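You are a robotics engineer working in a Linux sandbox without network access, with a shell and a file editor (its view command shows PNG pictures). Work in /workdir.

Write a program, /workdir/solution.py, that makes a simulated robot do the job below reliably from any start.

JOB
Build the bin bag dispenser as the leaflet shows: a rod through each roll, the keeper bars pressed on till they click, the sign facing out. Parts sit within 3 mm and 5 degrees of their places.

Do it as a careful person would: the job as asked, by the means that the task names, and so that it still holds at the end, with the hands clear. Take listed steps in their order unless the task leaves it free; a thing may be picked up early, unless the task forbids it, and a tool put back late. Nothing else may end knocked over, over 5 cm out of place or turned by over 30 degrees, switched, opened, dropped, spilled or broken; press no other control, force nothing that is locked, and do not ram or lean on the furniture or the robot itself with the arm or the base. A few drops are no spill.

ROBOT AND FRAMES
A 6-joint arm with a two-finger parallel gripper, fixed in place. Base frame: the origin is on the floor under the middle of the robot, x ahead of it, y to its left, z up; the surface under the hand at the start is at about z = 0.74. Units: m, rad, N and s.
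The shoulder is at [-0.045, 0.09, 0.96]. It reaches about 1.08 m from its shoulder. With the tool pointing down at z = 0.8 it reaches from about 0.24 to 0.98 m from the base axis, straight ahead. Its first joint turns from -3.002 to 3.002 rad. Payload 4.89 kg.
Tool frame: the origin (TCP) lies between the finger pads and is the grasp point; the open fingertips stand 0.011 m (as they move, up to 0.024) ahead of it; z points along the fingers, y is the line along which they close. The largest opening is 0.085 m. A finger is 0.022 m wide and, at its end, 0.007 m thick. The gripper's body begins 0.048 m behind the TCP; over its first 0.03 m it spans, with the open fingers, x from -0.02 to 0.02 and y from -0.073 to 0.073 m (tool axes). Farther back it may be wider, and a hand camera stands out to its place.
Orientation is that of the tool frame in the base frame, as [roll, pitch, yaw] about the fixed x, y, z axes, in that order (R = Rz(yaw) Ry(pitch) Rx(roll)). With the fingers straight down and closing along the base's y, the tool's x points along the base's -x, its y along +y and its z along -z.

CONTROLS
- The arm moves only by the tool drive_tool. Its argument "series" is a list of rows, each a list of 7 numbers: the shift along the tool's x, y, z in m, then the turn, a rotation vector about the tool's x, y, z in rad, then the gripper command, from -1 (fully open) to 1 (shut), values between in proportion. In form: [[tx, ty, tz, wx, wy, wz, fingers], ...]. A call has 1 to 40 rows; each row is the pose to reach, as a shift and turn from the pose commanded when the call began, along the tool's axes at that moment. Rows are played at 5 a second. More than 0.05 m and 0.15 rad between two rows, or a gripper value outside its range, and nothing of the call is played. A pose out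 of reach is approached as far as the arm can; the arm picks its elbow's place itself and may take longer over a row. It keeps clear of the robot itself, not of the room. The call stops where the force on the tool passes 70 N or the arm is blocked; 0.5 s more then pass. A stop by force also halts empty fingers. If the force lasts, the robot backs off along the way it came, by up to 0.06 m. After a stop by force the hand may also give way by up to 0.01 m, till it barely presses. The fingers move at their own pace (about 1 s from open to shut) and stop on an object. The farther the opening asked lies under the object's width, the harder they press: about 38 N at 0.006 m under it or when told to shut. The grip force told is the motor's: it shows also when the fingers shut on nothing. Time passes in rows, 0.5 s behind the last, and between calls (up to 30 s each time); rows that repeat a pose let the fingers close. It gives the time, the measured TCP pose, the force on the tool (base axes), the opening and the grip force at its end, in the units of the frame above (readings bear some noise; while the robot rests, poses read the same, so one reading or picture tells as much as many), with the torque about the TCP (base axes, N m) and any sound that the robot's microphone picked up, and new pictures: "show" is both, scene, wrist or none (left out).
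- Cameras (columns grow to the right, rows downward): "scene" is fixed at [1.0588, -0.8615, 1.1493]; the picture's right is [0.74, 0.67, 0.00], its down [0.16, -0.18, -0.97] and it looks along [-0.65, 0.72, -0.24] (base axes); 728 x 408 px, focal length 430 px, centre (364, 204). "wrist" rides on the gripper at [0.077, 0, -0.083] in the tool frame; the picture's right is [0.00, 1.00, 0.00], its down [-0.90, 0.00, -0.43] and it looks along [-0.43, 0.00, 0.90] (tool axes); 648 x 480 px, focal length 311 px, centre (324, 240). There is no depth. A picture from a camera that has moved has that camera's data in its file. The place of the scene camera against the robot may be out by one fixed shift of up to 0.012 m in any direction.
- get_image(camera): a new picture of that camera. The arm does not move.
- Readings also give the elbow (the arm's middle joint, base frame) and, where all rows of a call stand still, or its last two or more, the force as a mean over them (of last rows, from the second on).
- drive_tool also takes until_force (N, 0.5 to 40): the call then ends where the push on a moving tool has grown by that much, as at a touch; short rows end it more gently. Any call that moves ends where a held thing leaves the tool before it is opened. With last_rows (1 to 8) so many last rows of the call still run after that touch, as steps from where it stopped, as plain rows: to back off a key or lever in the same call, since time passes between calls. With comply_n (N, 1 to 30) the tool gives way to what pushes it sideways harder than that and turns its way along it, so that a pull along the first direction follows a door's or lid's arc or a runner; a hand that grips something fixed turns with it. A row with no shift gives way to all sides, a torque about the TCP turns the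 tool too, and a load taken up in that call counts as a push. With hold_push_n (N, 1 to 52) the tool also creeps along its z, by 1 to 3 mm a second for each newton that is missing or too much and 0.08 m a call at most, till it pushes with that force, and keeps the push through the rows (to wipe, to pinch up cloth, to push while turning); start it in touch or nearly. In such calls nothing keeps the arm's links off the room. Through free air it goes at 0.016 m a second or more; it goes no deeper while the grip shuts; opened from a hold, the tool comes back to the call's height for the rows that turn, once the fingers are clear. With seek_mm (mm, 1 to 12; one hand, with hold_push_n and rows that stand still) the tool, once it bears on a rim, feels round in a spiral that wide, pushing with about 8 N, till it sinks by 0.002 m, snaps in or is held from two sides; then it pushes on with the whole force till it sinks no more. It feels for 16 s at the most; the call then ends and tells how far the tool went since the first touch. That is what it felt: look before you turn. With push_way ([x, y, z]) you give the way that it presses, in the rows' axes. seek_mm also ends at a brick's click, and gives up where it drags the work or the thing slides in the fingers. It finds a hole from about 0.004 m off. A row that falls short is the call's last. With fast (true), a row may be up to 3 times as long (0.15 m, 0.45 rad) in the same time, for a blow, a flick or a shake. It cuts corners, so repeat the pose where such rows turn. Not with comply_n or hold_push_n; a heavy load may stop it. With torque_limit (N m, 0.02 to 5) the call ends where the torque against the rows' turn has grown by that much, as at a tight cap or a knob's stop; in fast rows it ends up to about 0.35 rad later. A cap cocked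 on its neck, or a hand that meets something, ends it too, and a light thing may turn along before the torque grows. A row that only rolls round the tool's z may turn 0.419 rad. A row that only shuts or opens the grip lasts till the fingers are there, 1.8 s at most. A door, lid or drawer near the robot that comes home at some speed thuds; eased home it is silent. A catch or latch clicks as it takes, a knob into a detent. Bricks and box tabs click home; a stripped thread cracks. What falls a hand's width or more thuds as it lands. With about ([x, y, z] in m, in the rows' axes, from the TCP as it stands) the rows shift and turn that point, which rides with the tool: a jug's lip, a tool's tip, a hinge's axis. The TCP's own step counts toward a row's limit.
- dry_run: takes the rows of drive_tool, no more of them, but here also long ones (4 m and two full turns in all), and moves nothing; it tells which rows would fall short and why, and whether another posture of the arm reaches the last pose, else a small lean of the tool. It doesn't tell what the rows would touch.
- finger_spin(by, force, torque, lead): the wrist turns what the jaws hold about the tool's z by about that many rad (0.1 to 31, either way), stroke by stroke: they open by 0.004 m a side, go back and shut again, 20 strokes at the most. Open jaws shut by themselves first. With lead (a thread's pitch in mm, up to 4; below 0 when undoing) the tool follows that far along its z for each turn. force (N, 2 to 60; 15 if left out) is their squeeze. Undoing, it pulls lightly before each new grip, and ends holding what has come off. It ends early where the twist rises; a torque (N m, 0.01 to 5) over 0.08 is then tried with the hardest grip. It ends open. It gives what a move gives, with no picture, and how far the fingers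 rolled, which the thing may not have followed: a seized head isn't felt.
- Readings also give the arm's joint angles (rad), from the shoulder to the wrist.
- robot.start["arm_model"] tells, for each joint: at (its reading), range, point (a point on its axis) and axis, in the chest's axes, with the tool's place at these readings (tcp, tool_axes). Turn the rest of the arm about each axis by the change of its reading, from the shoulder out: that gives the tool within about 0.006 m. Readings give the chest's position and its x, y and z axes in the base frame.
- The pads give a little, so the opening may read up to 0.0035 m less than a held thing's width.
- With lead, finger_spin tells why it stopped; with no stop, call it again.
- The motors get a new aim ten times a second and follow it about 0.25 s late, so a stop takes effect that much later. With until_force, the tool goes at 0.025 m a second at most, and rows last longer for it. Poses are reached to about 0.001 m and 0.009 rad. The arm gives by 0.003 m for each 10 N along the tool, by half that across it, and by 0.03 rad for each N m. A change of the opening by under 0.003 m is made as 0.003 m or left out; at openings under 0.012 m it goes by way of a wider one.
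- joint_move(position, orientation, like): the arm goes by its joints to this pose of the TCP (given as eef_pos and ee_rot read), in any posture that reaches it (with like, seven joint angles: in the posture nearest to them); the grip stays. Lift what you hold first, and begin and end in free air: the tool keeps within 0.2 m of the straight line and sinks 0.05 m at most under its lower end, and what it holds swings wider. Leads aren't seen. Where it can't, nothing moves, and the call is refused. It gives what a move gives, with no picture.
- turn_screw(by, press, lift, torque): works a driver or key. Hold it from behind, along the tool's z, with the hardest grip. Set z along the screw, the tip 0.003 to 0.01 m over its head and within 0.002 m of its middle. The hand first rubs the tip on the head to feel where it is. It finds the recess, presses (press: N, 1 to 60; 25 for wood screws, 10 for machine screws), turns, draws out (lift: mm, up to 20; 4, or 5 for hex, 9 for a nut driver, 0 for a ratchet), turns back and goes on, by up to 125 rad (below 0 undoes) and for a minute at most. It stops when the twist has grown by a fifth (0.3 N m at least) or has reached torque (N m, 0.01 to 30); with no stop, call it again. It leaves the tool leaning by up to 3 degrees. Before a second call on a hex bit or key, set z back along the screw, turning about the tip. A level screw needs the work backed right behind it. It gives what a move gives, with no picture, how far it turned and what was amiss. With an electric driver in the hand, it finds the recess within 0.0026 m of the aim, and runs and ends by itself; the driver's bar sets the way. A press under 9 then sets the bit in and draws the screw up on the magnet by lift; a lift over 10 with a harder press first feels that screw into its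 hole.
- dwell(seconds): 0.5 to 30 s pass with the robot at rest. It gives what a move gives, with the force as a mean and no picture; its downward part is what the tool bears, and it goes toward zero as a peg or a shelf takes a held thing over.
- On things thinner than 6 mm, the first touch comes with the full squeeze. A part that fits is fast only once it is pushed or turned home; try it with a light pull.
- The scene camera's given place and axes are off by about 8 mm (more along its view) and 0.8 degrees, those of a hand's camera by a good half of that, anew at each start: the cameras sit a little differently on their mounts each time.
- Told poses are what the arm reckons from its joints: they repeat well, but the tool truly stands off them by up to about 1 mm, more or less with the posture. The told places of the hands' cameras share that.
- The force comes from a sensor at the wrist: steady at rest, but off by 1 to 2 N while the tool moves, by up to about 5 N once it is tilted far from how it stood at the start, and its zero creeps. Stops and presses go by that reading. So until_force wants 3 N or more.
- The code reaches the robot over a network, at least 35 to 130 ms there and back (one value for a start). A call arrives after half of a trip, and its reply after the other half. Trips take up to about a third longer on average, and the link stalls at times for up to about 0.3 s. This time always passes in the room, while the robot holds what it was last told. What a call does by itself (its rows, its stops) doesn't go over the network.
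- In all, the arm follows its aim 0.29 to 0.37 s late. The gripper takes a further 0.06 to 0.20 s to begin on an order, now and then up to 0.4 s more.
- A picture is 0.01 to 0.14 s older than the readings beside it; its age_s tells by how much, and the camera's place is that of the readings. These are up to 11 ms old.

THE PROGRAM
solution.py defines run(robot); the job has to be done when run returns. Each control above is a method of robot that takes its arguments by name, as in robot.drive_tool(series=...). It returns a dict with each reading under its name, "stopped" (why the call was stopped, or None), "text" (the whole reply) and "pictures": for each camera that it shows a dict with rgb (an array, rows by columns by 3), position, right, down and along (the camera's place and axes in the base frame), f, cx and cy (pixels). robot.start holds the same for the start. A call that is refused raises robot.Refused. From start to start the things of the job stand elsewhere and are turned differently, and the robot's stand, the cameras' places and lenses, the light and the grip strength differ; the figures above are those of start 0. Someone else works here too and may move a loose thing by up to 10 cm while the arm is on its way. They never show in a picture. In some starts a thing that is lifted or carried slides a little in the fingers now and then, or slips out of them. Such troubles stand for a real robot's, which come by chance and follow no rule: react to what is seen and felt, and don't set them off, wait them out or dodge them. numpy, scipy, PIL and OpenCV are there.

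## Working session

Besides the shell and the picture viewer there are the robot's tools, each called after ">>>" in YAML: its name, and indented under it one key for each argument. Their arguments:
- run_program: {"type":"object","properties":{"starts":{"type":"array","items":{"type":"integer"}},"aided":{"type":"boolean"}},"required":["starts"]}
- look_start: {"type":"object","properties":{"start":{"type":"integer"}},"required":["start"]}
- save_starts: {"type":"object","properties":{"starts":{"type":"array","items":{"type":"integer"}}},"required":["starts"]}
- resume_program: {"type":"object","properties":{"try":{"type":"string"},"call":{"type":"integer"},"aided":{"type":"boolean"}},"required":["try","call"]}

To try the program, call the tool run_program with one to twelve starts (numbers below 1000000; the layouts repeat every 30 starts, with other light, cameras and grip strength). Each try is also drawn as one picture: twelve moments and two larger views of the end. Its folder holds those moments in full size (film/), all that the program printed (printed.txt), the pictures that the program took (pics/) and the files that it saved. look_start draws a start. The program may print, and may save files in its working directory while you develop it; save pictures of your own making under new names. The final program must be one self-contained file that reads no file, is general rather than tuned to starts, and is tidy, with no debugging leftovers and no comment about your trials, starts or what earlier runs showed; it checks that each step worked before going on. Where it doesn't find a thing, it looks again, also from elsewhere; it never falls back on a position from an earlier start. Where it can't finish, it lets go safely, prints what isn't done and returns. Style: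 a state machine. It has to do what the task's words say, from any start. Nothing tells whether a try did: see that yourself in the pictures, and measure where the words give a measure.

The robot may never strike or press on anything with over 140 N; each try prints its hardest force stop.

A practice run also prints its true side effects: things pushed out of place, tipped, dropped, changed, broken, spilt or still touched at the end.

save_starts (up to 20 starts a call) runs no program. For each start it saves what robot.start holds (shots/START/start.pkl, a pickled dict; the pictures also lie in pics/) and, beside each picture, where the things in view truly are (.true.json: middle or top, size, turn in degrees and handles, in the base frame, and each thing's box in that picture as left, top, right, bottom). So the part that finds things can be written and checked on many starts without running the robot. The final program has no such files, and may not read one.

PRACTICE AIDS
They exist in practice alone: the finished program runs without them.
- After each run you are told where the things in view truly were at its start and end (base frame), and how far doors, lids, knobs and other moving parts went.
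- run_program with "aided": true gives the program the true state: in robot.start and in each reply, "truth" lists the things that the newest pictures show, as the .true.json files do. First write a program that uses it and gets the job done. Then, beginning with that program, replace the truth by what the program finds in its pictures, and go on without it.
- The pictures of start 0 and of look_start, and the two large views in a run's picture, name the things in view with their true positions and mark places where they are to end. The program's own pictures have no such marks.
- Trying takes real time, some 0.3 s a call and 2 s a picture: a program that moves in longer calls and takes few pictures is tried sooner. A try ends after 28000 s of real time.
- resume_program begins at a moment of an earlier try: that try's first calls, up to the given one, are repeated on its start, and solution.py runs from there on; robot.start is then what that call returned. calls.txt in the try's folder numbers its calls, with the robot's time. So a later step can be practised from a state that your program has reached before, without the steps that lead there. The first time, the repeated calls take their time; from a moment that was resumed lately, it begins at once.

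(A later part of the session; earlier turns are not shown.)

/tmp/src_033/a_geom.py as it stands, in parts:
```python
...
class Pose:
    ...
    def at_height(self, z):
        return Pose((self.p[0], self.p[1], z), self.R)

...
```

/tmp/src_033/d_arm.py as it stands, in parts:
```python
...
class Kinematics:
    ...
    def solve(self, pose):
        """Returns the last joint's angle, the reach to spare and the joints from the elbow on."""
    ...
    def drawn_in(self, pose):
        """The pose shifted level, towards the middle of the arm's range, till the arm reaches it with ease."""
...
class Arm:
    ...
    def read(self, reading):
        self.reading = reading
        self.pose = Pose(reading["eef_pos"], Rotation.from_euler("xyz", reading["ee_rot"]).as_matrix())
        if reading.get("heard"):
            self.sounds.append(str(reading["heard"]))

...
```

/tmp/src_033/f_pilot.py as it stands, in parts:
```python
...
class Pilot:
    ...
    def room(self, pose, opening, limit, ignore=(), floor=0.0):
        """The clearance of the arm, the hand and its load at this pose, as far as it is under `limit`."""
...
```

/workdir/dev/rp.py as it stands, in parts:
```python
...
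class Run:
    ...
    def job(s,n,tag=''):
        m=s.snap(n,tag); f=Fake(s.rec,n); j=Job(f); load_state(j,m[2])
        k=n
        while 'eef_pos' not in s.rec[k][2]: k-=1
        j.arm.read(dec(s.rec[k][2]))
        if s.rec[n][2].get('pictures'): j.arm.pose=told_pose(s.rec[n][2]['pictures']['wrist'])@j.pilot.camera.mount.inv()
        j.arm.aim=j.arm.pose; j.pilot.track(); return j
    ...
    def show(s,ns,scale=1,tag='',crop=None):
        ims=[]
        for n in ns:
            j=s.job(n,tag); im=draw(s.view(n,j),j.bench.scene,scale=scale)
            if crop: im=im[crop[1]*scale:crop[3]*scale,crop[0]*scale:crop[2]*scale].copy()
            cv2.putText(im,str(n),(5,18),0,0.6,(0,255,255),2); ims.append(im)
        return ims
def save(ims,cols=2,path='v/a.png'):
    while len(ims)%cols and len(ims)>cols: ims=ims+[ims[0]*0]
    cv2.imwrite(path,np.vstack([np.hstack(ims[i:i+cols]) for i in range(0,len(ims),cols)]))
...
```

>>> run_program:
  starts: [134,135,136,137,138,139,141,128]
  aided: true

```text
start 134: the program ran to its end; ended at 805 s after 348 calls; force stops 0; side effects: none; picture: runs/034_start134/film.png
truly, at the start (base frame, m): dispenser base middle [0.485, 0.381, 0.752], turned -135.0 degrees; side plate middle [0.631, 0.293, 0.779], turned -48.0 degrees; side plate middle [0.661, 0.259, 0.779], turned -48.0 degrees; rod middle [0.308, 0.559, 0.76], turned -43.0 degrees; black bag roll middle [0.341, 0.729, 0.822], turned 174.0 degrees; rod middle [0.337, 0.531, 0.76], turned -43.0 degrees; green bag roll middle [0.204, 0.705, 0.822], turned 134.0 degrees; rod middle [0.366, 0.504, 0.76], turned -43.0 degrees; blue bag roll middle [0.164, 0.582, 0.822], turned -92.0 degrees; colour sign middle [0.691, 0.226, 0.764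], turned -138.0 degrees; keeper bar middle [0.846, 0.136, 0.748], turned -36.0 degrees; keeper bar middle [0.716, 0.156, 0.748], turned 144.0 degrees; plate rack middle [0.661, 0.259, 0.75], turned -48.0 degrees
truly, at the end (base frame, m): dispenser base middle [0.485, 0.381, 0.752], turned -135.0 degrees; side plate middle [0.426, 0.306, 0.781], turned -135.0 degrees; side plate middle [0.56, 0.441, 0.781], turned -135.0 degrees; rod middle [0.492, 0.374, 0.796], turned -45.0 degrees; black bag roll middle [0.663, 0.288, 0.782], turned -48.0 degrees; rod middle [0.545, 0.324, 0.796], turned 135.0 degrees; green bag roll middle [0.494, 0.374, 0.792], turned 135.0 degrees; rod middle [0.664, 0.288, 0.777], turned -48.0 degrees; blue bag roll middle [0.545, 0.324, 0.792], turned -45.0 degrees; colour sign middle [0.693, 0.224, 0.764], turned -138.0 degrees; keeper bar middle [0.846, 0.136, 0.748], turned -36.0 degrees; keeper bar middle [0.716, 0.156, 0.748], turned 144.0 degrees; plate rack middle [0.663, 0.258, 0.75], turned -48.0 degrees; dispenser leaflet middle [0.691, 0.558, 0.873], turned -46.0 degrees
Setback while trying to hang the roll in its notches: the arm was held up on its way.
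Setback while trying to push the rod through the roll: there is no room to push the rod.
Setback while trying to push the rod through the roll: there is no room to push the rod.
Setback while trying to push the rod through the roll: there is no room to push the rod.
Setback while trying to push the rod through the roll: there is no room to push the rod.
Setback while trying to push the rod through the roll: there is no room to push the rod.
Setback while trying to push the rod through the roll: there is no room to push the rod.
Setback while trying to push the rod through the roll: there is no room to push the rod.
Setback while trying to push the rod through the roll: there is no room to push the rod.
Setback while trying to push the rod through the roll: there is no room to push the rod.
Setback while trying to push the rod through the roll: there is no room to push the rod.
Setback while trying to push the rod through the roll: there is no room to push the rod.
Not done: black roll, keeper bar, keeper bar, sign.

start 135: the program ran to its end; ended at 989 s after 428 calls; force stops 0; side effects: none; picture: runs/034_start135/film.png
truly, at the start (base frame, m): dispenser base middle [0.598, 0.462, 0.752], turned -44.0 degrees; side plate middle [0.664, 0.271, 0.779], turned -50.0 degrees; side plate middle [0.693, 0.237, 0.779], turned -50.0 degrees; rod middle [0.345, 0.64, 0.76], turned -43.0 degrees; black bag roll middle [0.347, 0.433, 0.822], turned 26.0 degrees; rod middle [0.374, 0.613, 0.76], turned -43.0 degrees; green bag roll middle [0.28, 0.758, 0.822], turned 91.0 degrees; rod middle [0.403, 0.585, 0.76], turned -43.0 degrees; blue bag roll middle [0.274, 0.476, 0.822], turned -125.0 degrees; colour sign middle [0.722, 0.203, 0.764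], turned -140.0 degrees; keeper bar middle [0.849, 0.171, 0.748], turned -44.0 degrees; keeper bar middle [0.768, 0.158, 0.748], turned -52.0 degrees; slide clicker middle [0.124, 0.76, 0.749], turned -49.0 degrees; travel mouse middle [0.039, 0.81, 0.754], turned -40.0 degrees; earbud case middle [0.124, 0.887, 0.751], turned -53.0 degrees; notepad middle [0.219, 0.849, 0.75], turned -35.0 degrees
truly, at the end (base frame, m): dispenser base middle [0.598, 0.462, 0.752], turned -44.0 degrees; side plate middle [0.674, 0.404, 0.781], turned -44.0 degrees; side plate middle [0.537, 0.536, 0.781], turned -44.0 degrees; rod middle [0.555, 0.418, 0.796], turned -134.0 degrees; black bag roll middle [0.556, 0.419, 0.792], turned -134.0 degrees; rod middle [0.656, 0.522, 0.796], turned 46.0 degrees; green bag roll middle [0.606, 0.468, 0.792], turned 46.0 degrees; rod middle [0.606, 0.469, 0.796], turned -134.0 degrees; blue bag roll middle [0.655, 0.522, 0.792], turned -134.0 degrees; colour sign middle [0.519, 0.38, 0.766], turned -44.0 degrees; keeper bar middle [0.537, 0.536, 0.815], turned 136.0 degrees; keeper bar middle [0.674, 0.404, 0.815], turned 136.0 degrees; dispenser leaflet middle [0.747, 0.648, 0.873], turned -45.0 degrees; plate rack middle [0.693, 0.236, 0.75], turned -50.0 degrees
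The dispenser is built.

start 136: the program ran to its end; ended at 997 s after 425 calls; force stops 0; side effects: none; picture: runs/034_start136/film.png
truly, at the start (base frame, m): dispenser base middle [0.501, 0.469, 0.752], turned -46.0 degrees; side plate middle [0.633, 0.357, 0.779], turned -45.0 degrees; side plate middle [0.665, 0.325, 0.779], turned -45.0 degrees; rod middle [0.297, 0.695, 0.76], turned -42.0 degrees; black bag roll middle [0.205, 0.793, 0.822], turned 122.0 degrees; rod middle [0.327, 0.668, 0.76], turned -42.0 degrees; green bag roll middle [0.296, 0.879, 0.822], turned -61.0 degrees; rod middle [0.356, 0.641, 0.76], turned -42.0 degrees; blue bag roll middle [0.108, 0.719, 0.822], turned 122.0 degrees; colour sign middle [0.697, 0.293, 0.764], turned -135.0 degrees; keeper bar middle [0.793, 0.15, 0.748], turned 129.0 degrees; keeper bar middle [0.841, 0.326, 0.748], turned -62.0 degrees; slide clicker middle [0.088, 0.795, 0.749], turned -49.0 degrees
truly, at the end (base frame, m): dispenser base middle [0.501, 0.469, 0.752], turned -46.0 degrees; side plate middle [0.574, 0.408, 0.781], turned -46.0 degrees; side plate middle [0.443, 0.545, 0.781], turned -46.0 degrees; rod middle [0.457, 0.427, 0.796], turned -136.0 degrees; black bag roll middle [0.457, 0.427, 0.792], turned 44.0 degrees; rod middle [0.56, 0.526, 0.796], turned 44.0 degrees; green bag roll middle [0.51, 0.478, 0.792], turned 44.0 degrees; rod middle [0.509, 0.477, 0.796], turned 44.0 degrees; blue bag roll middle [0.56, 0.527, 0.792], turned -136.0 degrees; colour sign middle [0.419, 0.39, 0.766], turned -46.0 degrees; keeper bar middle [0.574, 0.408, 0.815], turned 134.0 degrees; keeper bar middle [0.443, 0.545, 0.815], turned -46.0 degrees; dispenser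 leaflet middle [0.71, 0.637, 0.873], turned -51.0 degrees; plate rack middle [0.664, 0.326, 0.75], turned -45.0 degrees
The dispenser is built.

start 137: the program ran to its end; ended at 1091 s after 483 calls; force stops 0; side effects: none; picture: runs/034_start137/film.png
truly, at the start (base frame, m): dispenser base middle [0.439, 0.502, 0.752], turned -48.0 degrees; side plate middle [0.626, 0.43, 0.779], turned -59.0 degrees; side plate middle [0.649, 0.392, 0.779], turned -59.0 degrees; rod middle [0.274, 0.689, 0.76], turned -57.0 degrees; black bag roll middle [0.178, 0.782, 0.822], turned 141.0 degrees; rod middle [0.295, 0.655, 0.76], turned -57.0 degrees; green bag roll middle [0.315, 0.917, 0.822], turned 152.0 degrees; rod middle [0.317, 0.621, 0.76], turned -57.0 degrees; blue bag roll middle [0.124, 0.674, 0.822], turned 114.0 degrees; colour sign middle [0.672, 0.353, 0.764], turned -149.0 degrees; keeper bar middle [0.741, 0.316, 0.748], turned -38.0 degrees; keeper bar middle [0.709, 0.186, 0.748], turned -34.0 degrees; rod rest middle [0.296, 0.654, 0.751], turned 33.0 degrees; plate rack middle [0.649, 0.392, 0.75], turned -59.0 degrees
truly, at the end (base frame, m): dispenser base middle [0.439, 0.502, 0.752], turned -48.0 degrees; side plate middle [0.51, 0.438, 0.781], turned -48.0 degrees; side plate middle [0.383, 0.579, 0.781], turned -48.0 degrees; rod middle [0.393, 0.461, 0.796], turned 42.0 degrees; black bag roll middle [0.392, 0.461, 0.792], turned -138.0 degrees; rod middle [0.499, 0.558, 0.796], turned 42.0 degrees; green bag roll middle [0.447, 0.509, 0.792], turned -138.0 degrees; rod middle [0.447, 0.508, 0.796], turned 42.0 degrees; blue bag roll middle [0.499, 0.557, 0.792], turned -138.0 degrees; colour sign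 middle [0.354, 0.426, 0.766], turned -48.0 degrees; keeper bar middle [0.383, 0.579, 0.815], turned -48.0 degrees; keeper bar middle [0.51, 0.438, 0.815], turned 132.0 degrees; plate rack middle [0.65, 0.39, 0.75], turned -60.0 degrees; dispenser leaflet middle [0.644, 0.727, 0.873], turned -43.0 degrees; rod rest middle [0.296, 0.654, 0.751], turned 33.0 degrees
Setback while trying to thread a rod into the roll: the rod missed the bore.
The dispenser is built.

start 138: the program ran to its end; ended at 1041 s after 436 calls; force stops 0; side effects: none; picture: runs/034_start138/film.png
truly, at the start (base frame, m): dispenser base middle [0.602, 0.404, 0.752], turned -49.0 degrees; side plate middle [0.728, 0.296, 0.779], turned -40.0 degrees; side plate middle [0.763, 0.268, 0.779], turned -40.0 degrees; rod middle [0.378, 0.534, 0.76], turned -36.0 degrees; black bag roll middle [0.255, 0.562, 0.822], turned -139.0 degrees; rod middle [0.41, 0.511, 0.76], turned -36.0 degrees; green bag roll middle [0.247, 0.692, 0.822], turned 142.0 degrees; rod middle [0.443, 0.487, 0.76], turned -36.0 degrees; blue bag roll middle [0.472, 0.74, 0.822], turned -6.0 degrees; colour sign middle [0.797, 0.239, 0.764], turned -130.0 degrees; keeper bar middle [0.825, 0.179, 0.748], turned -45.0 degrees; keeper bar middle [0.796, 0.092, 0.748], turned -48.0 degrees; rod rest middle [0.411, 0.51, 0.751], turned 54.0 degrees; slide clicker middle [0.159, 0.725, 0.749], turned -49.0 degrees
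truly, at the end (base frame, m): dispenser base middle [0.602, 0.404, 0.752], turned -49.0 degrees; side plate middle [0.673, 0.34, 0.781], turned -49.0 degrees; side plate middle [0.547, 0.482, 0.781], turned -49.0 degrees; rod middle [0.556, 0.363, 0.796], turned 41.0 degrees; black bag roll middle [0.557, 0.364, 0.792], turned -139.0 degrees; rod middle [0.664, 0.459, 0.796], turned 42.0 degrees; green bag roll middle [0.609, 0.412, 0.792], turned -138.0 degrees; rod middle [0.609, 0.411, 0.796], turned 42.0 degrees; blue bag roll middle [0.663, 0.459, 0.792], turned -138.0 degrees; colour sign middle [0.517, 0.328, 0.766], turned -49.0 degrees; keeper bar middle [0.673, 0.34, 0.815], turned -49.0 degrees; keeper bar middle [0.547, 0.482, 0.815], turned 131.0 degrees; dispenser leaflet middle [0.801, 0.564, 0.873], turned -47.0 degrees; plate rack middle [0.762, 0.268, 0.75], turned -40.0 degrees; rod rest middle [0.411, 0.51, 0.751], turned 54.0 degrees
Setback while trying to hang the roll in its notches: the base cannot be made out under the black roll.
The dispenser is built.

start 139: the program ran to its end; ended at 1044 s after 450 calls; force stops 0; side effects: none; picture: runs/034_start139/film.png
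truly, at the start (base frame, m): dispenser base middle [0.561, 0.488, 0.752], turned -45.0 degrees; side plate middle [0.695, 0.381, 0.779], turned -51.0 degrees; side plate middle [0.723, 0.347, 0.779], turned -51.0 degrees; rod middle [0.374, 0.682, 0.76], turned -51.0 degrees; black bag roll middle [0.478, 0.857, 0.822], turned 40.0 degrees; rod middle [0.399, 0.651, 0.76], turned -51.0 degrees; green bag roll middle [0.274, 0.694, 0.822], turned -73.0 degrees; rod middle [0.425, 0.62, 0.76], turned -51.0 degrees; blue bag roll middle [0.197, 0.624, 0.822], turned -98.0 degrees; colour sign middle [0.752, 0.312, 0.764], turned -141.0 degrees; keeper bar middle [0.792, 0.231, 0.748], turned -45.0 degrees; keeper bar middle [0.865, 0.202, 0.748], turned 119.0 degrees; slide clicker middle [0.124, 0.76, 0.749], turned -49.0 degrees; travel mouse middle [0.039, 0.81, 0.754], turned -40.0 degrees
truly, at the end (base frame, m): dispenser base middle [0.561, 0.488, 0.752], turned -45.0 degrees; side plate middle [0.636, 0.428, 0.781], turned -45.0 degrees; side plate middle [0.501, 0.562, 0.781], turned -45.0 degrees; rod middle [0.518, 0.444, 0.796], turned -135.0 degrees; black bag roll middle [0.519, 0.444, 0.792], turned 45.0 degrees; rod middle [0.619, 0.547, 0.796], turned 45.0 degrees; green bag roll middle [0.569, 0.496, 0.792], turned 45.0 degrees; rod middle [0.569, 0.495, 0.796], turned 45.0 degrees; blue bag roll middle [0.62, 0.547, 0.792], turned 45.0 degrees; colour sign middle [0.481, 0.408, 0.766], turned -45.0 degrees; keeper bar middle [0.501, 0.562, 0.815], turned 135.0 degrees; keeper bar middle [0.636, 0.428, 0.815], turned -45.0 degrees; dispenser leaflet middle [0.747, 0.648, 0.873], turned -45.0 degrees; plate rack middle [0.722, 0.347, 0.75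], turned -51.0 degrees; rod rest middle [0.4, 0.65, 0.751], turned 39.0 degrees
Setback while trying to stand a side plate in its channel: the part has slipped out of the fingers.
The dispenser is built.

start 141: the program ran to its end; ended at 984 s after 454 calls; force stops 0; side effects: none; picture: runs/034_start141/film.png
truly, at the start (base frame, m): dispenser base middle [0.496, 0.55, 0.752], turned 139.0 degrees; side plate middle [0.622, 0.424, 0.779], turned -30.0 degrees; side plate middle [0.661, 0.401, 0.779], turned -30.0 degrees; rod middle [0.323, 0.736, 0.76], turned -46.0 degrees; black bag roll middle [0.122, 0.707, 0.822], turned -141.0 degrees; rod middle [0.35, 0.707, 0.76], turned -46.0 degrees; green bag roll middle [0.306, 0.875, 0.822], turned -159.0 degrees; rod middle [0.378, 0.678, 0.76], turned -46.0 degrees; blue bag roll middle [0.201, 0.756, 0.822], turned 101.0 degrees; colour sign middle [0.7, 0.379, 0.764], turned -120.0 degrees; keeper bar middle [0.783, 0.356, 0.748], turned -43.0 degrees; keeper bar middle [0.738, 0.237, 0.748], turned -39.0 degrees; plate rack middle [0.661, 0.401, 0.75], turned -30.0 degrees
truly, at the end (base frame, m): dispenser base middle [0.496, 0.55, 0.752], turned 139.0 degrees; side plate middle [0.418, 0.605, 0.781], turned -41.0 degrees; side plate middle [0.561, 0.48, 0.781], turned -41.0 degrees; rod middle [0.537, 0.596, 0.796], turned -131.0 degrees; black bag roll middle [0.536, 0.596, 0.792], turned -131.0 degrees; rod middle [0.443, 0.488, 0.796], turned -131.0 degrees; green bag roll middle [0.489, 0.542, 0.792], turned 49.0 degrees; rod middle [0.489, 0.543, 0.796], turned 49.0 degrees; blue bag roll middle [0.442, 0.487, 0.792], turned 49.0 degrees; colour sign middle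 [0.571, 0.636, 0.766], turned 139.0 degrees; keeper bar middle [0.561, 0.48, 0.815], turned 139.0 degrees; keeper bar middle [0.418, 0.605, 0.815], turned -41.0 degrees; rod rest middle [0.352, 0.706, 0.751], turned 44.0 degrees; dispenser leaflet middle [0.705, 0.705, 0.873], turned -47.0 degrees; plate rack middle [0.662, 0.401, 0.75], turned -30.0 degrees
The dispenser is built.

start 128: the program ran to its end; ended at 330 s after 137 calls; force stops 0; side effects: bd rod1 is still touched; picture: runs/034_start128/film.png
truly, at the start (base frame, m): dispenser base middle [0.424, 0.315, 0.752], turned -41.0 degrees; side plate middle [0.562, 0.21, 0.779], turned -39.0 degrees; side plate middle [0.597, 0.182, 0.779], turned -39.0 degrees; rod middle [0.245, 0.483, 0.76], turned -40.0 degrees; black bag roll middle [0.205, 0.55, 0.822], turned -18.0 degrees; rod middle [0.276, 0.457, 0.76], turned -40.0 degrees; green bag roll middle [0.273, 0.641, 0.822], turned 113.0 degrees; rod middle [0.306, 0.432, 0.76], turned -40.0 degrees; blue bag roll middle [0.124, 0.608, 0.822], turned 82.0 degrees; colour sign middle [0.632, 0.153, 0.764], turned -129.0 degrees; keeper bar middle [0.754, 0.181, 0.748], turned 142.0 degrees; keeper bar middle [0.699, 0.014, 0.748], turned -28.0 degrees; plate rack middle [0.597, 0.182, 0.75], turned -39.0 degrees
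truly, at the end (base frame, m): dispenser base middle [0.424, 0.315, 0.752], turned -41.0 degrees; side plate middle [0.502, 0.26, 0.781], turned -41.0 degrees; side plate middle [0.359, 0.385, 0.781], turned -41.0 degrees; rod middle [0.245, 0.483, 0.76], turned -40.0 degrees; black bag roll middle [0.205, 0.55, 0.822], turned -18.0 degrees; rod middle [0.479, 0.022, 0.959], turned -44.0 degrees; green bag roll middle [0.273, 0.641, 0.822], turned 113.0 degrees; rod middle [0.306, 0.432, 0.76], turned -40.0 degrees; blue bag roll middle [0.588, 0.207, 0.782], turned -39.0 degrees; colour sign middle [0.632, 0.153, 0.764], turned -129.0 degrees; keeper bar middle [0.754, 0.181, 0.748], turned 142.0 degrees; keeper bar middle [0.699, 0.014, 0.748], turned -28.0 degrees; plate rack middle [0.597, 0.182, 0.75], turned -39.0 degrees
Setback while trying to thread a rod into the roll: the rod missed the bore.
Setback while trying to thread a rod into the roll: the rod missed the bore.
Setback while trying to get clear and look again: there is no clear way for the hand.
Setback while trying to get clear and look again: there is no clear way for the hand.
Setback while trying to get clear and look again: there is no clear way for the hand.
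Setback while trying to get clear and look again: there is no clear way for the hand.
Setback while trying to get clear and look again: there is no clear way for the hand.
Setback while trying to get clear and look again: there is no clear way for the hand.
Setback while trying to get clear and look again: there is no clear way for the hand.
Setback while trying to get clear and look again: there is no clear way for the hand.
Setback while trying to get clear and look again: there is no clear way for the hand.
Setback while trying to get clear and look again: there is no clear way for the hand.
Setback while trying to get clear and look again: there is no clear way for the hand.
Setback while trying to get clear and look again: there is no clear way for the hand.
Setback while trying to get clear and look again: there is no clear way for the hand.
Setback while trying to get clear and look again: there is no clear way for the hand.
Setback while trying to get clear and look again: there is no clear way for the hand.
Setback while trying to get clear and look again: there is no clear way for the hand.
Setback while trying to get clear and look again: there is no clear way for the hand.
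Setback while trying to get clear and look again: there is no clear way for the hand.
Setback while trying to get clear and look again: there is no clear way for the hand.
Setback while trying to get clear and look again: there is no clear way for the hand.
Setback while trying to get clear and look again: there is no clear way for the hand.
Setback while trying to get clear and look again: there is no clear way for the hand.
Setback while trying to get clear and look again: there is no clear way for the hand.
The hand is not clear: there is no clear way for the hand.
Not done: blue roll, green roll, black roll, keeper bar, keeper bar, sign.
```

```bash
cd /workdir && grep -h VERDICT runs/034_*/log.txt; cat dev/lg; grep -n '!!' runs/034_start134/log.txt | head -3; ALL=1 dev/lg 34_134 300 348 | cut -c1-190 | head -70
```

```text
VERDICT 11 side 0.3, side 0.2, rod 247.9(-245.3), black 334.8(-319.5), rod 310.4(233.7), green 356.6(-327.8), rod 169.7(-165.8), blue 202.7(194.6), colour 292.8, keeper 272.3, keeper 322.2
VERDICT 11 side 1.3, side 0.8, rod 0.1(0.0), black 260.8(-60.1), rod 2.2(-2.1), green 1.9(-1.4), rod 127.4(-60.8), blue 2.2(-2.1), colour 373.8, keeper 424.0, keeper 332.2
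VERDICT 11 side 1.1, side 0.9, rod 0.6(-0.4), black 1.9(-0.3), rod 1.5(0.0), green 1.6(1.6), rod 1.1(0.9), blue 1.0(-0.7), colour 0.2, keeper 0.9, keeper 1.1
VERDICT 11 side 0.4, side 1.1, rod 1.2(-0.4), black 1.2(-0.4), rod 0.0(-0.0), green 2.7(-0.2), rod 1.3(-0.2), blue 1.0(-0.7), colour 0.2, keeper 0.4, keeper 1.1
VERDICT 11 side 0.1, side 0.3, rod 0.5(-0.3), black 1.0(-1.0), rod 1.5(-1.5), green 0.6(0.2), rod 0.9(0.9), blue 0.9(-0.7), colour 0.4, keeper 0.3, keeper 0.1
VERDICT 11 side 1.6, side 0.3, rod 0.9(0.8), black 1.9(0.7), rod 1.2(-0.8), green 1.5(-1.4), rod 0.7(-0.7), blue 1.5(-1.5), colour 1.6, keeper 1.6, keeper 0.3
VERDICT 11 side 0.8, side 0.3, rod 0.9(0.7), black 1.8(1.4), rod 1.0(-0.7), green 1.3(-0.0), rod 0.9(0.7), blue 1.4(-0.0), colour 0.9, keeper 0.3, keeper 0.8
VERDICT 11 side 0.3, side 0.2, rod 0.9(-0.8), black 1.0(-0.0), rod 0.8(-0.7), green 0.6(0.0), rod 0.7(0.7), blue 1.1(-0.6), colour 0.2, keeper 0.2, keeper 0.3
#!/bin/bash
# dev/lg RUN_START [from-call] [to-call] : short log
r=${1%_*}; s=${1#*_}; [ "$r" = "$1" ] && s='*'
d=$(ls -d /workdir/runs/$(printf %03d $r)_start$s); awk -v n=${2:-0} -v m=${3:-99999} '{ if (match($0,/^    \.[0-9]+/)) c=substr($0,6,RLENGTH-5)+0; if (c>=n && c<=m) print }' $d/log.txt | ( [ -n "$ALL" ] && cat || grep -vP '^    \.[0-9]* t=[0-9.]* [0-9]*r  .*o=[0-9.]*$' ) | sed 's/STOP stopped in row \([0-9]*\): the force on the tool changed.*/TOUCH \1/' | cut -c1-170
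386:!! the arm was held up on its way
401:!! there is no room to push the rod
407:!! there is no room to push the rod
    .300 t=713.5 23r 8 [0.5647, 0.2033, 0.7898] F[-1.1, -0.5, -0.1] o=0.0
    .301 t=714.4 1r  [0.5589, 0.1982, 0.7899] F[-0.2, -0.2, -0.4] o=0.0
    .302 t=715.8 3r  [0.5584, 0.1983, 0.8202] F[-0.6, -0.3, -0.7] o=0.0
    .303 t=717.4 4r  [0.5586, 0.1982, 0.8505] F[-0.7, -0.3, -0.8] o=0.0
  pushrod#303 True at 0.1
    .304 t=723.6 26r  [0.7182, 0.3149, 1.028] F[-0.2, -0.9, 0.2] o=0.0852
  seen#305 plate rack True 71/93/88 err [-1.0, 0.4, 0.7] tilt 0
  seen#305 black roll True 100/98/88 err [-1.1, 0.0, 0.5] tilt 90
== HANG 305 t 723.6 cpu 187
    .306 t=725.7 3r  [0.7182, 0.3149, 1.0281] F[-0.5, -0.9, 0.2] o=0.0852
  seen#307 plate rack True 76/100/87 err [-0.9, 0.4, 0.7] tilt 0
  seen#307 black roll True 100/98/87 err [-1.1, 0.0, 0.5] tilt 90
  grip black roll [0.    0.    0.012] [ 0.  0. -1.] cpu 188
    .308 t=728.6 7r  [0.6602, 0.2896, 0.8546] F[-0.5, -0.5, 0.0] o=0.0624
  one#309 plate rack True [0.86, 0.71, 0.92] err [-0.7, 0.4, 0.7] tilt 0
    .310 t=731.4 4r  [0.6607, 0.2899, 0.8246] F[-0.9, -0.5, -0.4] o=0.0624
    .311 t=733.8 8r 7 [0.6609, 0.2899, 0.7945] F[-1.0, -0.3, 0.2] o=0.0624
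    .312 t=736.2 1r  [0.6609, 0.29, 0.7946] F[-1.0, -0.1, 0.4] o=0.0516
    .313 t=737.9 3r  [0.6605, 0.2897, 0.8242] F[-0.3, -0.1, -0.3] o=0.0372 STOP stopped in row 3: the held thing left the tool; the commande
!! the arm was held up on its way
    .314 t=740.0 1r  [0.6603, 0.2895, 0.8241] F[-0.8, 0.1, 0.1] o=0.0471
    .315 t=741.4 3r  [0.6603, 0.2895, 0.8543] F[-0.6, 0.1, -0.6] o=0.0471
    .316 t=742.9 4r  [0.6602, 0.2895, 0.8842] F[-0.7, -0.4, -0.7] o=0.0471
    .317 t=747.6 19r  [0.6176, 0.3722, 1.0682] F[-0.2, -1.5, -1.7] o=0.0852
    .319 t=751.3 14r  [0.5759, 0.2525, 1.0691] F[-1.4, 0.2, -1.4] o=0.0852
    .321 t=755.1 14r  [0.6909, 0.2031, 1.0683] F[-1.0, 0.8, 0.3] o=0.0852
    .323 t=763.4 36r  [0.7178, 0.3143, 1.068] F[0.0, -0.6, 0.8] o=0.0852
  find#324 black roll False  [0.    0.    0.823]
  fallen#324 black roll True plate rack [0.662 0.289 0.783] [0. 0. 1.] err [-0.8, -0.1, 0.5] tilt 90
== CENTRE 324 t 763.4 cpu 198
    .325 t=778.0 24r  [0.7193, 0.3133, 1.028] F[-0.2, -0.2, 0.4] o=0.0852
  seen#326 plate rack True 91/93/88 err [-0.7, 0.4, 0.7] tilt 0
  seen#326 black roll True 97/98/89 err [-0.7, 0.4, 0.5] tilt 90
  pushrod#326 False at 0.5
!! there is no room to push the rod
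== CENTRE 326 t 778.0 cpu 199
    .327 t=780.4 3r  [0.7193, 0.3133, 1.028] F[-0.1, -0.2, 0.5] o=0.0852
  seen#328 plate rack True 85/89/88 err [-0.5, 0.4, 0.7] tilt 0
  seen#328 black roll True 100/98/87 err [-0.6, 0.4, 0.5] tilt 90
  pushrod#328 False at 0.5
!! there is no room to push the rod
== CENTRE 328 t 780.4 cpu 200
    .329 t=782.6 3r  [0.7205, 0.3132, 1.0292] F[-0.8, -0.1, 0.2] o=0.0852
  seen#330 plate rack True 96/100/88 err [-0.3, 0.0, 0.7] tilt 0
  seen#330 black roll True 100/99/88 err [-0.4, -0.0, 0.5] tilt 90
  pushrod#330 False at 0.5
!! there is no room to push the rod
== CENTRE 330 t 782.6 cpu 201
    .331 t=785.2 3r  [0.72, 0.3133, 1.0284] F[-0.7, -0.5, -0.1] o=0.0852
  seen#332 plate rack True 94/96/87 err [-0.5, 0.0, 0.7] tilt 0
  seen#332 black roll True 98/100/89 err [-0.6, 0.0, 0.5] tilt 90
  pushrod#332 False at 0.5
!! there is no room to push the rod
== CENTRE 332 t 785.2 cpu 202
    .333 t=787.5 3r  [0.72, 0.3133, 1.0283] F[-0.8, -0.3, 0.0] o=0.0852
  seen#334 plate rack True 91/100/87 err [-0.4, 0.0, 0.7] tilt 0
  seen#334 black roll True 100/100/89 err [-0.5, 0.0, 0.5] tilt 90
  pushrod#334 False at 0.5
!! there is no room to push the rod
== CENTRE 334 t 787.5 cpu 203
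    .335 t=790.2 3r  [0.72, 0.3133, 1.0287] F[-0.4, -0.3, 0.0] o=0.0852
  seen#336 plate rack True 83/100/88 err [-0.3, 0.3, 0.7] tilt 0
  seen#336 black roll True 100/98/90 err [-0.4, 0.3, 0.5] tilt 90
  pushrod#336 False at 0.5
!! there is no room to push the rod
== CENTRE 336 t 790.2 cpu 204
    .337 t=792.6 3r  [0.72, 0.3134, 1.0287] F[-0.4, -0.6, -0.1] o=0.0852
  seen#338 plate rack True 83/100/88 err [-0.3, 0.2, 0.7] tilt 0
  seen#338 black roll True 100/98/89 err [-0.4, 0.3, 0.5] tilt 90
  pushrod#338 False at 0.5
```

```bash
cd /workdir && ALL=1 dev/lg 34_128 100 140 | cut -c1-190 | head -70
```

```text
    .100 t=212.9 1r  [0.2493, 0.4268, 0.7739] F[0.4, 0.1, 1.0] o=0.0117
    .101 t=214.3 3r  [0.2492, 0.4266, 0.8039] F[0.0, 0.3, 0.0] o=0.0117
    .102 t=215.8 4r  [0.249, 0.4269, 0.8341] F[0.5, -0.1, -0.5] o=0.0117
  load#103 rod 64/57/98 [-26.6, 0.1, 34.4] pitch 32.8 slope -3.1 err [0.0, 0.2, 1.8] tilt 93
    .104 t=227.2 27r  [0.6306, 0.1704, 1.0293] F[0.0, 0.4, -0.6] o=0.0117
  seen#105 plate rack True 100/100/76 err [0.2, 0.8, 0.6] tilt 0
  seen#105 blue roll True 100/100/92 err [0.1, 1.4, 0.4] tilt 90
    .106 t=233.6 24r  [0.406, -0.0197, 0.7978] F[0.8, 0.4, 1.3] o=0.0117
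    .107 t=234.9 3r  [0.41, -0.0149, 0.7975] F[0.7, 0.1, 0.8] o=0.0117
  load#108 rod 64/52/100 [-17.7, 0.2, 39.6] pitch 46.2 slope -13.2 err [0.2, -4.9, 2.5] tilt 103
    .109 t=239.9 4r  [0.4135, -0.0113, 0.7973] F[0.6, 0.3, 0.2] o=0.0117
  load#110 rod 39/85/76 [-16.3, 0.3, 37.4] pitch 34.5 slope 11.4 err [0.1, -6.2, 4.4] tilt 90
    .111 t=243.8 4r  [0.4213, -0.0052, 0.8042] F[0.3, 0.2, -0.1] o=0.0117
    .112 t=246.2 8r 6 [0.4392, 0.0185, 0.8035] F[0.3, -0.1, 0.4] o=0.0117
  pushed True
    .114 t=248.4 7r  [0.4112, -0.0163, 0.8037] F[1.2, 0.7, 0.1] o=0.0117
!! the rod missed the bore
    .115 t=249.7 3r  [0.415, -0.0197, 0.8338] F[0.9, 0.4, 0.0] o=0.0117
    .116 t=251.2 4r  [0.4194, -0.023, 0.863] F[0.5, 0.2, -0.3] o=0.0117
== THREAD 117 t 251.2 cpu 91
    .118 t=261.1 25r  [0.6287, 0.1581, 1.0278] F[0.3, 0.8, -0.6] o=0.0117
  seen#119 plate rack True 100/100/76 err [0.3, 0.5, 0.6] tilt 0
  seen#119 blue roll True 100/97/93 err [0.5, 0.7, 0.4] tilt 90
    .120 t=268.3 28r  [0.4269, 0.0057, 0.7989] F[1.2, 0.3, 0.8] o=0.0117
    .121 t=269.6 3r  [0.4314, 0.0095, 0.7987] F[0.8, 0.1, 0.3] o=0.0117
  load#122 rod 71/31/80 [-15.1, 0.0, 38.9] pitch 45.7 slope -0.1 err [-0.2, -6.9, 1.2] tilt 90
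    .123 t=274.3 3r  [0.4353, 0.0144, 0.7986] F[0.8, 0.0, 0.2] o=0.0117
  load#124 rod 73/31/82 [-15.0, 0.0, 39.0] pitch 45.6 slope -0.0 err [-0.1, -7.1, 1.0] tilt 90
    .125 t=278.6 3r  [0.4367, 0.0169, 0.7986] F[0.9, 0.2, 0.1] o=0.0117
    .126 t=281.0 8r 6 [0.4561, 0.0401, 0.7988] F[0.9, 0.2, 0.3] o=0.0117
  pushed False
    .128 t=283.6 9r 6 [0.4785, 0.067, 0.7993] F[0.3, 0.0, 0.4] o=0.0117
  pushed True
    .130 t=286.6 11r  [0.4269, 0.0055, 0.7986] F[1.3, 0.9, 0.3] o=0.0117
!! the rod missed the bore
    .131 t=288.0 3r  [0.4315, 0.0012, 0.8281] F[1.0, 0.7, 0.2] o=0.0117
    .132 t=289.5 4r  [0.4356, -0.001, 0.8574] F[0.8, 0.7, 0.1] o=0.0117
!! there is no clear way for the hand
    .133 t=293.2 3r  [0.4393, -0.0047, 0.887] F[0.8, 0.8, 0.1] o=0.0117
    .134 t=294.7 4r  [0.4435, -0.0082, 0.9167] F[0.8, 0.5, -0.1] o=0.0117
!! there is no clear way for the hand
    .135 t=298.3 3r  [0.448, -0.0117, 0.9458] F[0.8, 0.7, -0.4] o=0.0117
    .136 t=299.8 4r  [0.4521, -0.0156, 0.9759] F[0.7, 0.4, -0.1] o=0.0117
!! there is no clear way for the hand
!! there is no clear way for the hand
!! there is no clear way for the hand
!! there is no clear way for the hand
!! there is no clear way for the hand
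!! there is no clear way for the hand
!! there is no clear way for the hand
!! there is no clear way for the hand
!! there is no clear way for the hand
!! there is no clear way for the hand
!! there is no clear way for the hand
!! there is no clear way for the hand
!! there is no clear way for the hand
!! there is no clear way for the hand
!! there is no clear way for the hand
!! there is no clear way for the hand
!! there is no clear way for the hand
!! there is no clear way for the hand
!! there is no clear way for the hand
!! there is no clear way for the hand
!! there is no clear way for the hand
!! there is no clear way for the hand
VERDICT 11 side 0.3, side 0.2, rod 247.9(-245.3), black 334.8(-319.5), rod 310.4(233.7), green 356.6(-327.8), rod 169.7(-165.8), blue 202.7(194.6), colour 292.8, keeper 2
```

```bash
cd /workdir && cat > /tmp/t.py <<'EOF'
exec(open('dev/rp.py').read())
R=Run('34_128')
print([(m[0],m[1]) for m in R.models if 100<m[0]<133])
ims=R.show([108,110,113,124,127,129])
save(ims,3)
j=R.job(132); k=j.pilot.kinematics; here=j.arm.aim
print(here.p,here.R[:,2],k.solve(here)[:2], j.pilot.room(here,0.012,0.05))
for z in (0.9,0.94,0.98,1.03,1.1): p=here.at_height(z); print(z,k.solve(p)[:2],k.drawn_in(p).p,k.solve(k.drawn_in(p))[:2])
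for n in (105,119,131):
    t=[t for t in R.rec[n][2].get('truth',[]) if 'blue' in t['name']]; print(n,t and t[0]['centre'])
for n in (108,110,113,117,122,124,127,129):
    t=[t for t in R.rec[n][2].get('truth',[]) if 'blue' in t['name'] ]; print(n,t and t[0]['centre'])
EOF
python /tmp/t.py
```

```text
[(103, 'load'), (105, 'seen plate rack'), (105, 'seen blue roll'), (108, 'load'), (110, 'load'), (114, 'setback'), (117, '== THREAD'), (119, 'seen plate rack'), (119, 'seen blue roll'), (122, 'load'), (124, 'load'), (130, 'setback'), (132, 'setback')]
[ 0.4356 -0.001   0.8574] [ 0.35172463  0.63556364 -0.68727625] (-1.8741495382274411, np.float64(0.06196965368098342)) 0.05
0.9 (-1.8741495382274411, np.float64(0.0835838171679388)) [ 0.4356 -0.001   0.9   ] (-1.8741495382274411, np.float64(0.0835838171679388))
0.94 (-1.8741495382274411, 0.08403654403028507) [ 0.4356 -0.001   0.94  ] (-1.8741495382274411, 0.08403654403028507)
0.98 (-1.8741495382274411, 0.08403654403028507) [ 0.4356 -0.001   0.98  ] (-1.8741495382274411, 0.08403654403028507)
1.03 (-1.8741495382274411, 0.08403654403028507) [ 4.356e-01 -1.000e-03  1.030e+00] (-1.8741495382274411, 0.08403654403028507)
1.1 (-1.8741495382274411, 0.08403654403028507) [ 4.356e-01 -1.000e-03  1.100e+00] (-1.8741495382274411, 0.08403654403028507)
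105 [0.568, 0.182, 0.782]
119 [0.588, 0.207, 0.782]
131 [0.588, 0.207, 0.782]
108 [0.568, 0.182, 0.782]
110 [0.568, 0.182, 0.782]
113 [0.588, 0.207, 0.782]
117 [0.588, 0.207, 0.782]
122 [0.588, 0.207, 0.782]
124 [0.588, 0.207, 0.782]
127 [0.588, 0.207, 0.782]
129 [0.588, 0.207, 0.782]
```

View /workdir/v/a.png

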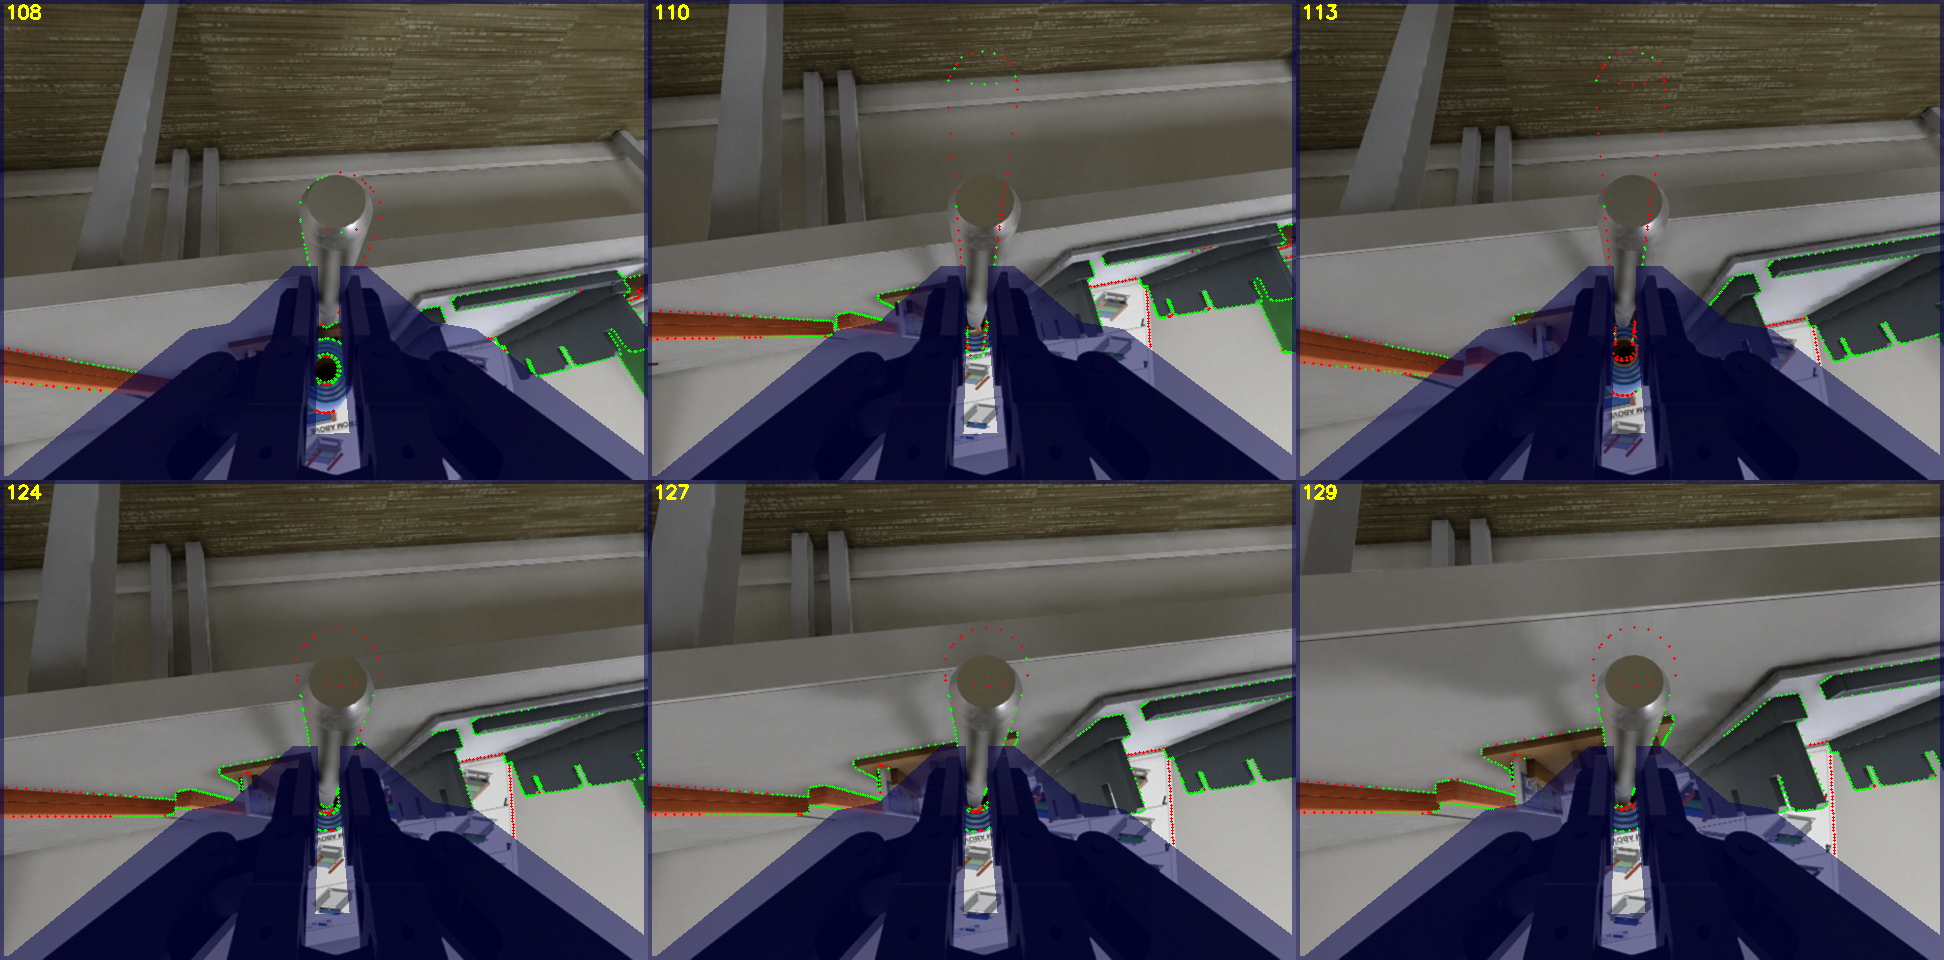

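```bash
cd /workdir && cat > /tmp/t.py <<'EOF'
import re,glob
for f in sorted(glob.glob('runs/0[23]*/log.txt')):
    seq=[];out=[]
    for l in open(f):
        m=re.match(r'  load#(\d+) rod (\S+) \[(.*?)\] pitch (\S+) slope (\S+) err \[(.*?)\] tilt (\S+)',l)
        if m: seq.append(m)
        elif l.startswith('==') or l.startswith('!!'):
            if seq:
                p=[float(m[4]) for m in seq]; e=[[float(x) for x in m[6].split(',')] for m in seq]
                sl=[abs(float(m[5]))-abs(float(m[7])-90) for m in seq]
                bad=max(p)-min(p)>2.5 or abs(e[-1][2])>1.8 or abs(sl[-1])>1.6 or 'missed' in l
                out.append(('%s:'%seq[0][1]+' '.join('%.0f'%x for x in p)+' x%s'%seq[0][3].split(',')[0]+' e%s'%e[-1]+' %s'%seq[-1][2]+(' MISS' if 'missed' in l else '')) if bad else '.')
            seq=[]
    if out: print(f.split('/')[1],' | '.join(out))
EOF
python /tmp/t.py | cut -c1-230
```

```text
022_start12 . | . | . | .
022_start13 . | 213:30 25 28 x-29.8 e[0.5, 2.8, 3.2] 32/71/65 MISS | 232:26 29 x-37.3 e[1.3, 9.2, -2.9] 49/85/74 | 290:31 x-30.1 e[-0.5, 4.6, 16.8] 18/37/74
022_start14 103:30 32 32 x-31.6 e[-0.3, -0.1, 0.8] 92/100/87 | . | .
022_start15 . | 175:-31 31 31 x-31.8 e[0.0, -0.2, 0.9] 98/100/90 | .
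022_start16 . | . | 271:34 31 31 x-26.6 e[0.3, 0.3, -1.1] 91/100/90
022_start17 . | 278:-29 30 30 x-29.6 e[-0.7, 0.1, 0.9] 92/71/90 | .
022_start8 97:30 33 33 x-30.9 e[-0.7, 0.3, 0.3] 97/100/86 | . | .
022_start9 . | . | .
024_start12 97:-25 25 25 x-31.7 e[1.1, 0.7, 1.0] 98/66/99 | 176:-26 26 26 x-33.2 e[0.4, 0.0, 1.4] 98/100/99 | .
024_start15 . | 217:-30 32 32 x-30.2 e[0.4, -0.1, 1.0] 97/100/93 | .
024_start16 . | . | .
024_start8 . | 241:30 36 36 x-30.5 e[-0.4, -0.1, 0.6] 97/93/83 | .
024_start9 . | . | .
025_start13 . | . | .
025_start16 . | . | .
025_start17 .
025_start18 . | 175:30 34 34 x-29.0 e[-0.7, -0.1, 0.8] 96/100/85 MISS | . | .
025_start19 . | . | .
025_start20 . | . | . | . | . | .
025_start21 103:30 33 33 x-32.0 e[-0.5, 0.4, 1.2] 97/100/86 | . | .
026_start0 . | . | . | .
026_start1 . | . | .
026_start10 . | . | .
026_start11 . | 204:30 36 36 x-30.6 e[0.0, 0.1, 0.4] 95/64/84
026_start2 . | . | .
026_start3 . | 174:30 44 41 x-31.5 e[-0.2, -0.6, 0.7] 93/77/73 | .
026_start4 . | . | .
026_start5 . | 174:13 16 1 x-43.9 e[-1.0, 9.6, 8.9] 39/84/85 MISS | 237:-30 31 31 x-30.4 e[-0.3, -0.6, -0.6] 82/88/96 | .
026_start6 . | . | . | . | . | .
027_start0 . | . | 278:25 25 x-16.4 e[0.3, -11.9, 2.3] 84/100/67
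027_start12 97:-26 26 26 x-32.2 e[0.8, 0.5, 0.9] 96/93/99 | 174:-26 25 25 x-33.6 e[0.7, 0.2, 1.4] 95/93/99 | .
027_start26 . | . | .
027_start27 . | . | .
027_start29 . | . | 251:-30 31 30 x-28.8 e[1.5, 7.8, 0.3] 92/42/98
027_start6 . | . | .
028_start20 . | . | .
028_start22 . | . | .
028_start23 . | . | .
028_start24 134:-30 30 30 x-29.1 e[-0.2, 0.3, 0.6] 98/100/87 | 225:-30 30 30 x-29.4 e[0.1, 0.4, 0.4] 94/100/87 | 316:-30 30 30 x-29.5 e[-0.5, 0.0, 0.4] 96/100/88
028_start25 . | . | .
028_start27 109:30 x-23.3 e[-0.6, 2.8, 4.0] 52/33/93 | . | . | 295:26 26 25 x-21.1 e[-0.9, -12.3, 2.1] 72/81/68
028_start28 97:-30 30 30 x-30.5 e[-1.0, -0.4, 0.1] 98/100/87 | 188:-30 31 31 x-30.8 e[-0.6, -1.1, 0.7] 97/100/87 | 279:-31 31 31 x-29.2 e[-0.2, -0.5, 1.0] 97/100/87
028_start7 . | . | .
029_start1 . | .
029_start14 . | .
029_start17 . | 171:-30 30 30 x-31.0 e[-0.4, -0.6, 0.8] 90/92/90
029_start8 . | .
034_start128 103:33 46 34 x-26.6 e[0.1, -6.2, 4.4] 39/85/76 MISS | 122:46 46 x-15.1 e[-0.1, -7.1, 1.0] 73/31/82 MISS
034_start134 97:30 33 33 x-31.1 e[-1.1, 0.2, -0.2] 90/92/87 | . | .
034_start135 . | 200:-30 30 30 x-30.7 e[0.7, -0.1, 0.6] 93/85/94 | 292:30 32 32 x-29.5 e[-0.0, 0.3, 0.7] 97/100/87
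034_start136 . | . | .
034_start137 97:30 26 41 x-31.6 e[1.4, -3.4, -2.9] 52/52/98 MISS | . | 246:-29 35 35 x-31.9 e[0.5, -0.3, 4.1] 65/76/99 | 337:30 32 32 x-31.0 e[0.1, -0.5, 1.0] 94/94/88
034_start138 99:-30 30 30 x-31.2 e[-0.1, -0.7, 1.1] 96/100/87 | 190:-30 30 30 x-31.0 e[-0.0, -0.4, 0.7] 94/100/87 | 281:-30 30 30 x-30.2 e[0.0, -0.2, 0.8] 92/100/89
034_start139 . | . | .
034_start141 . | . | .
```

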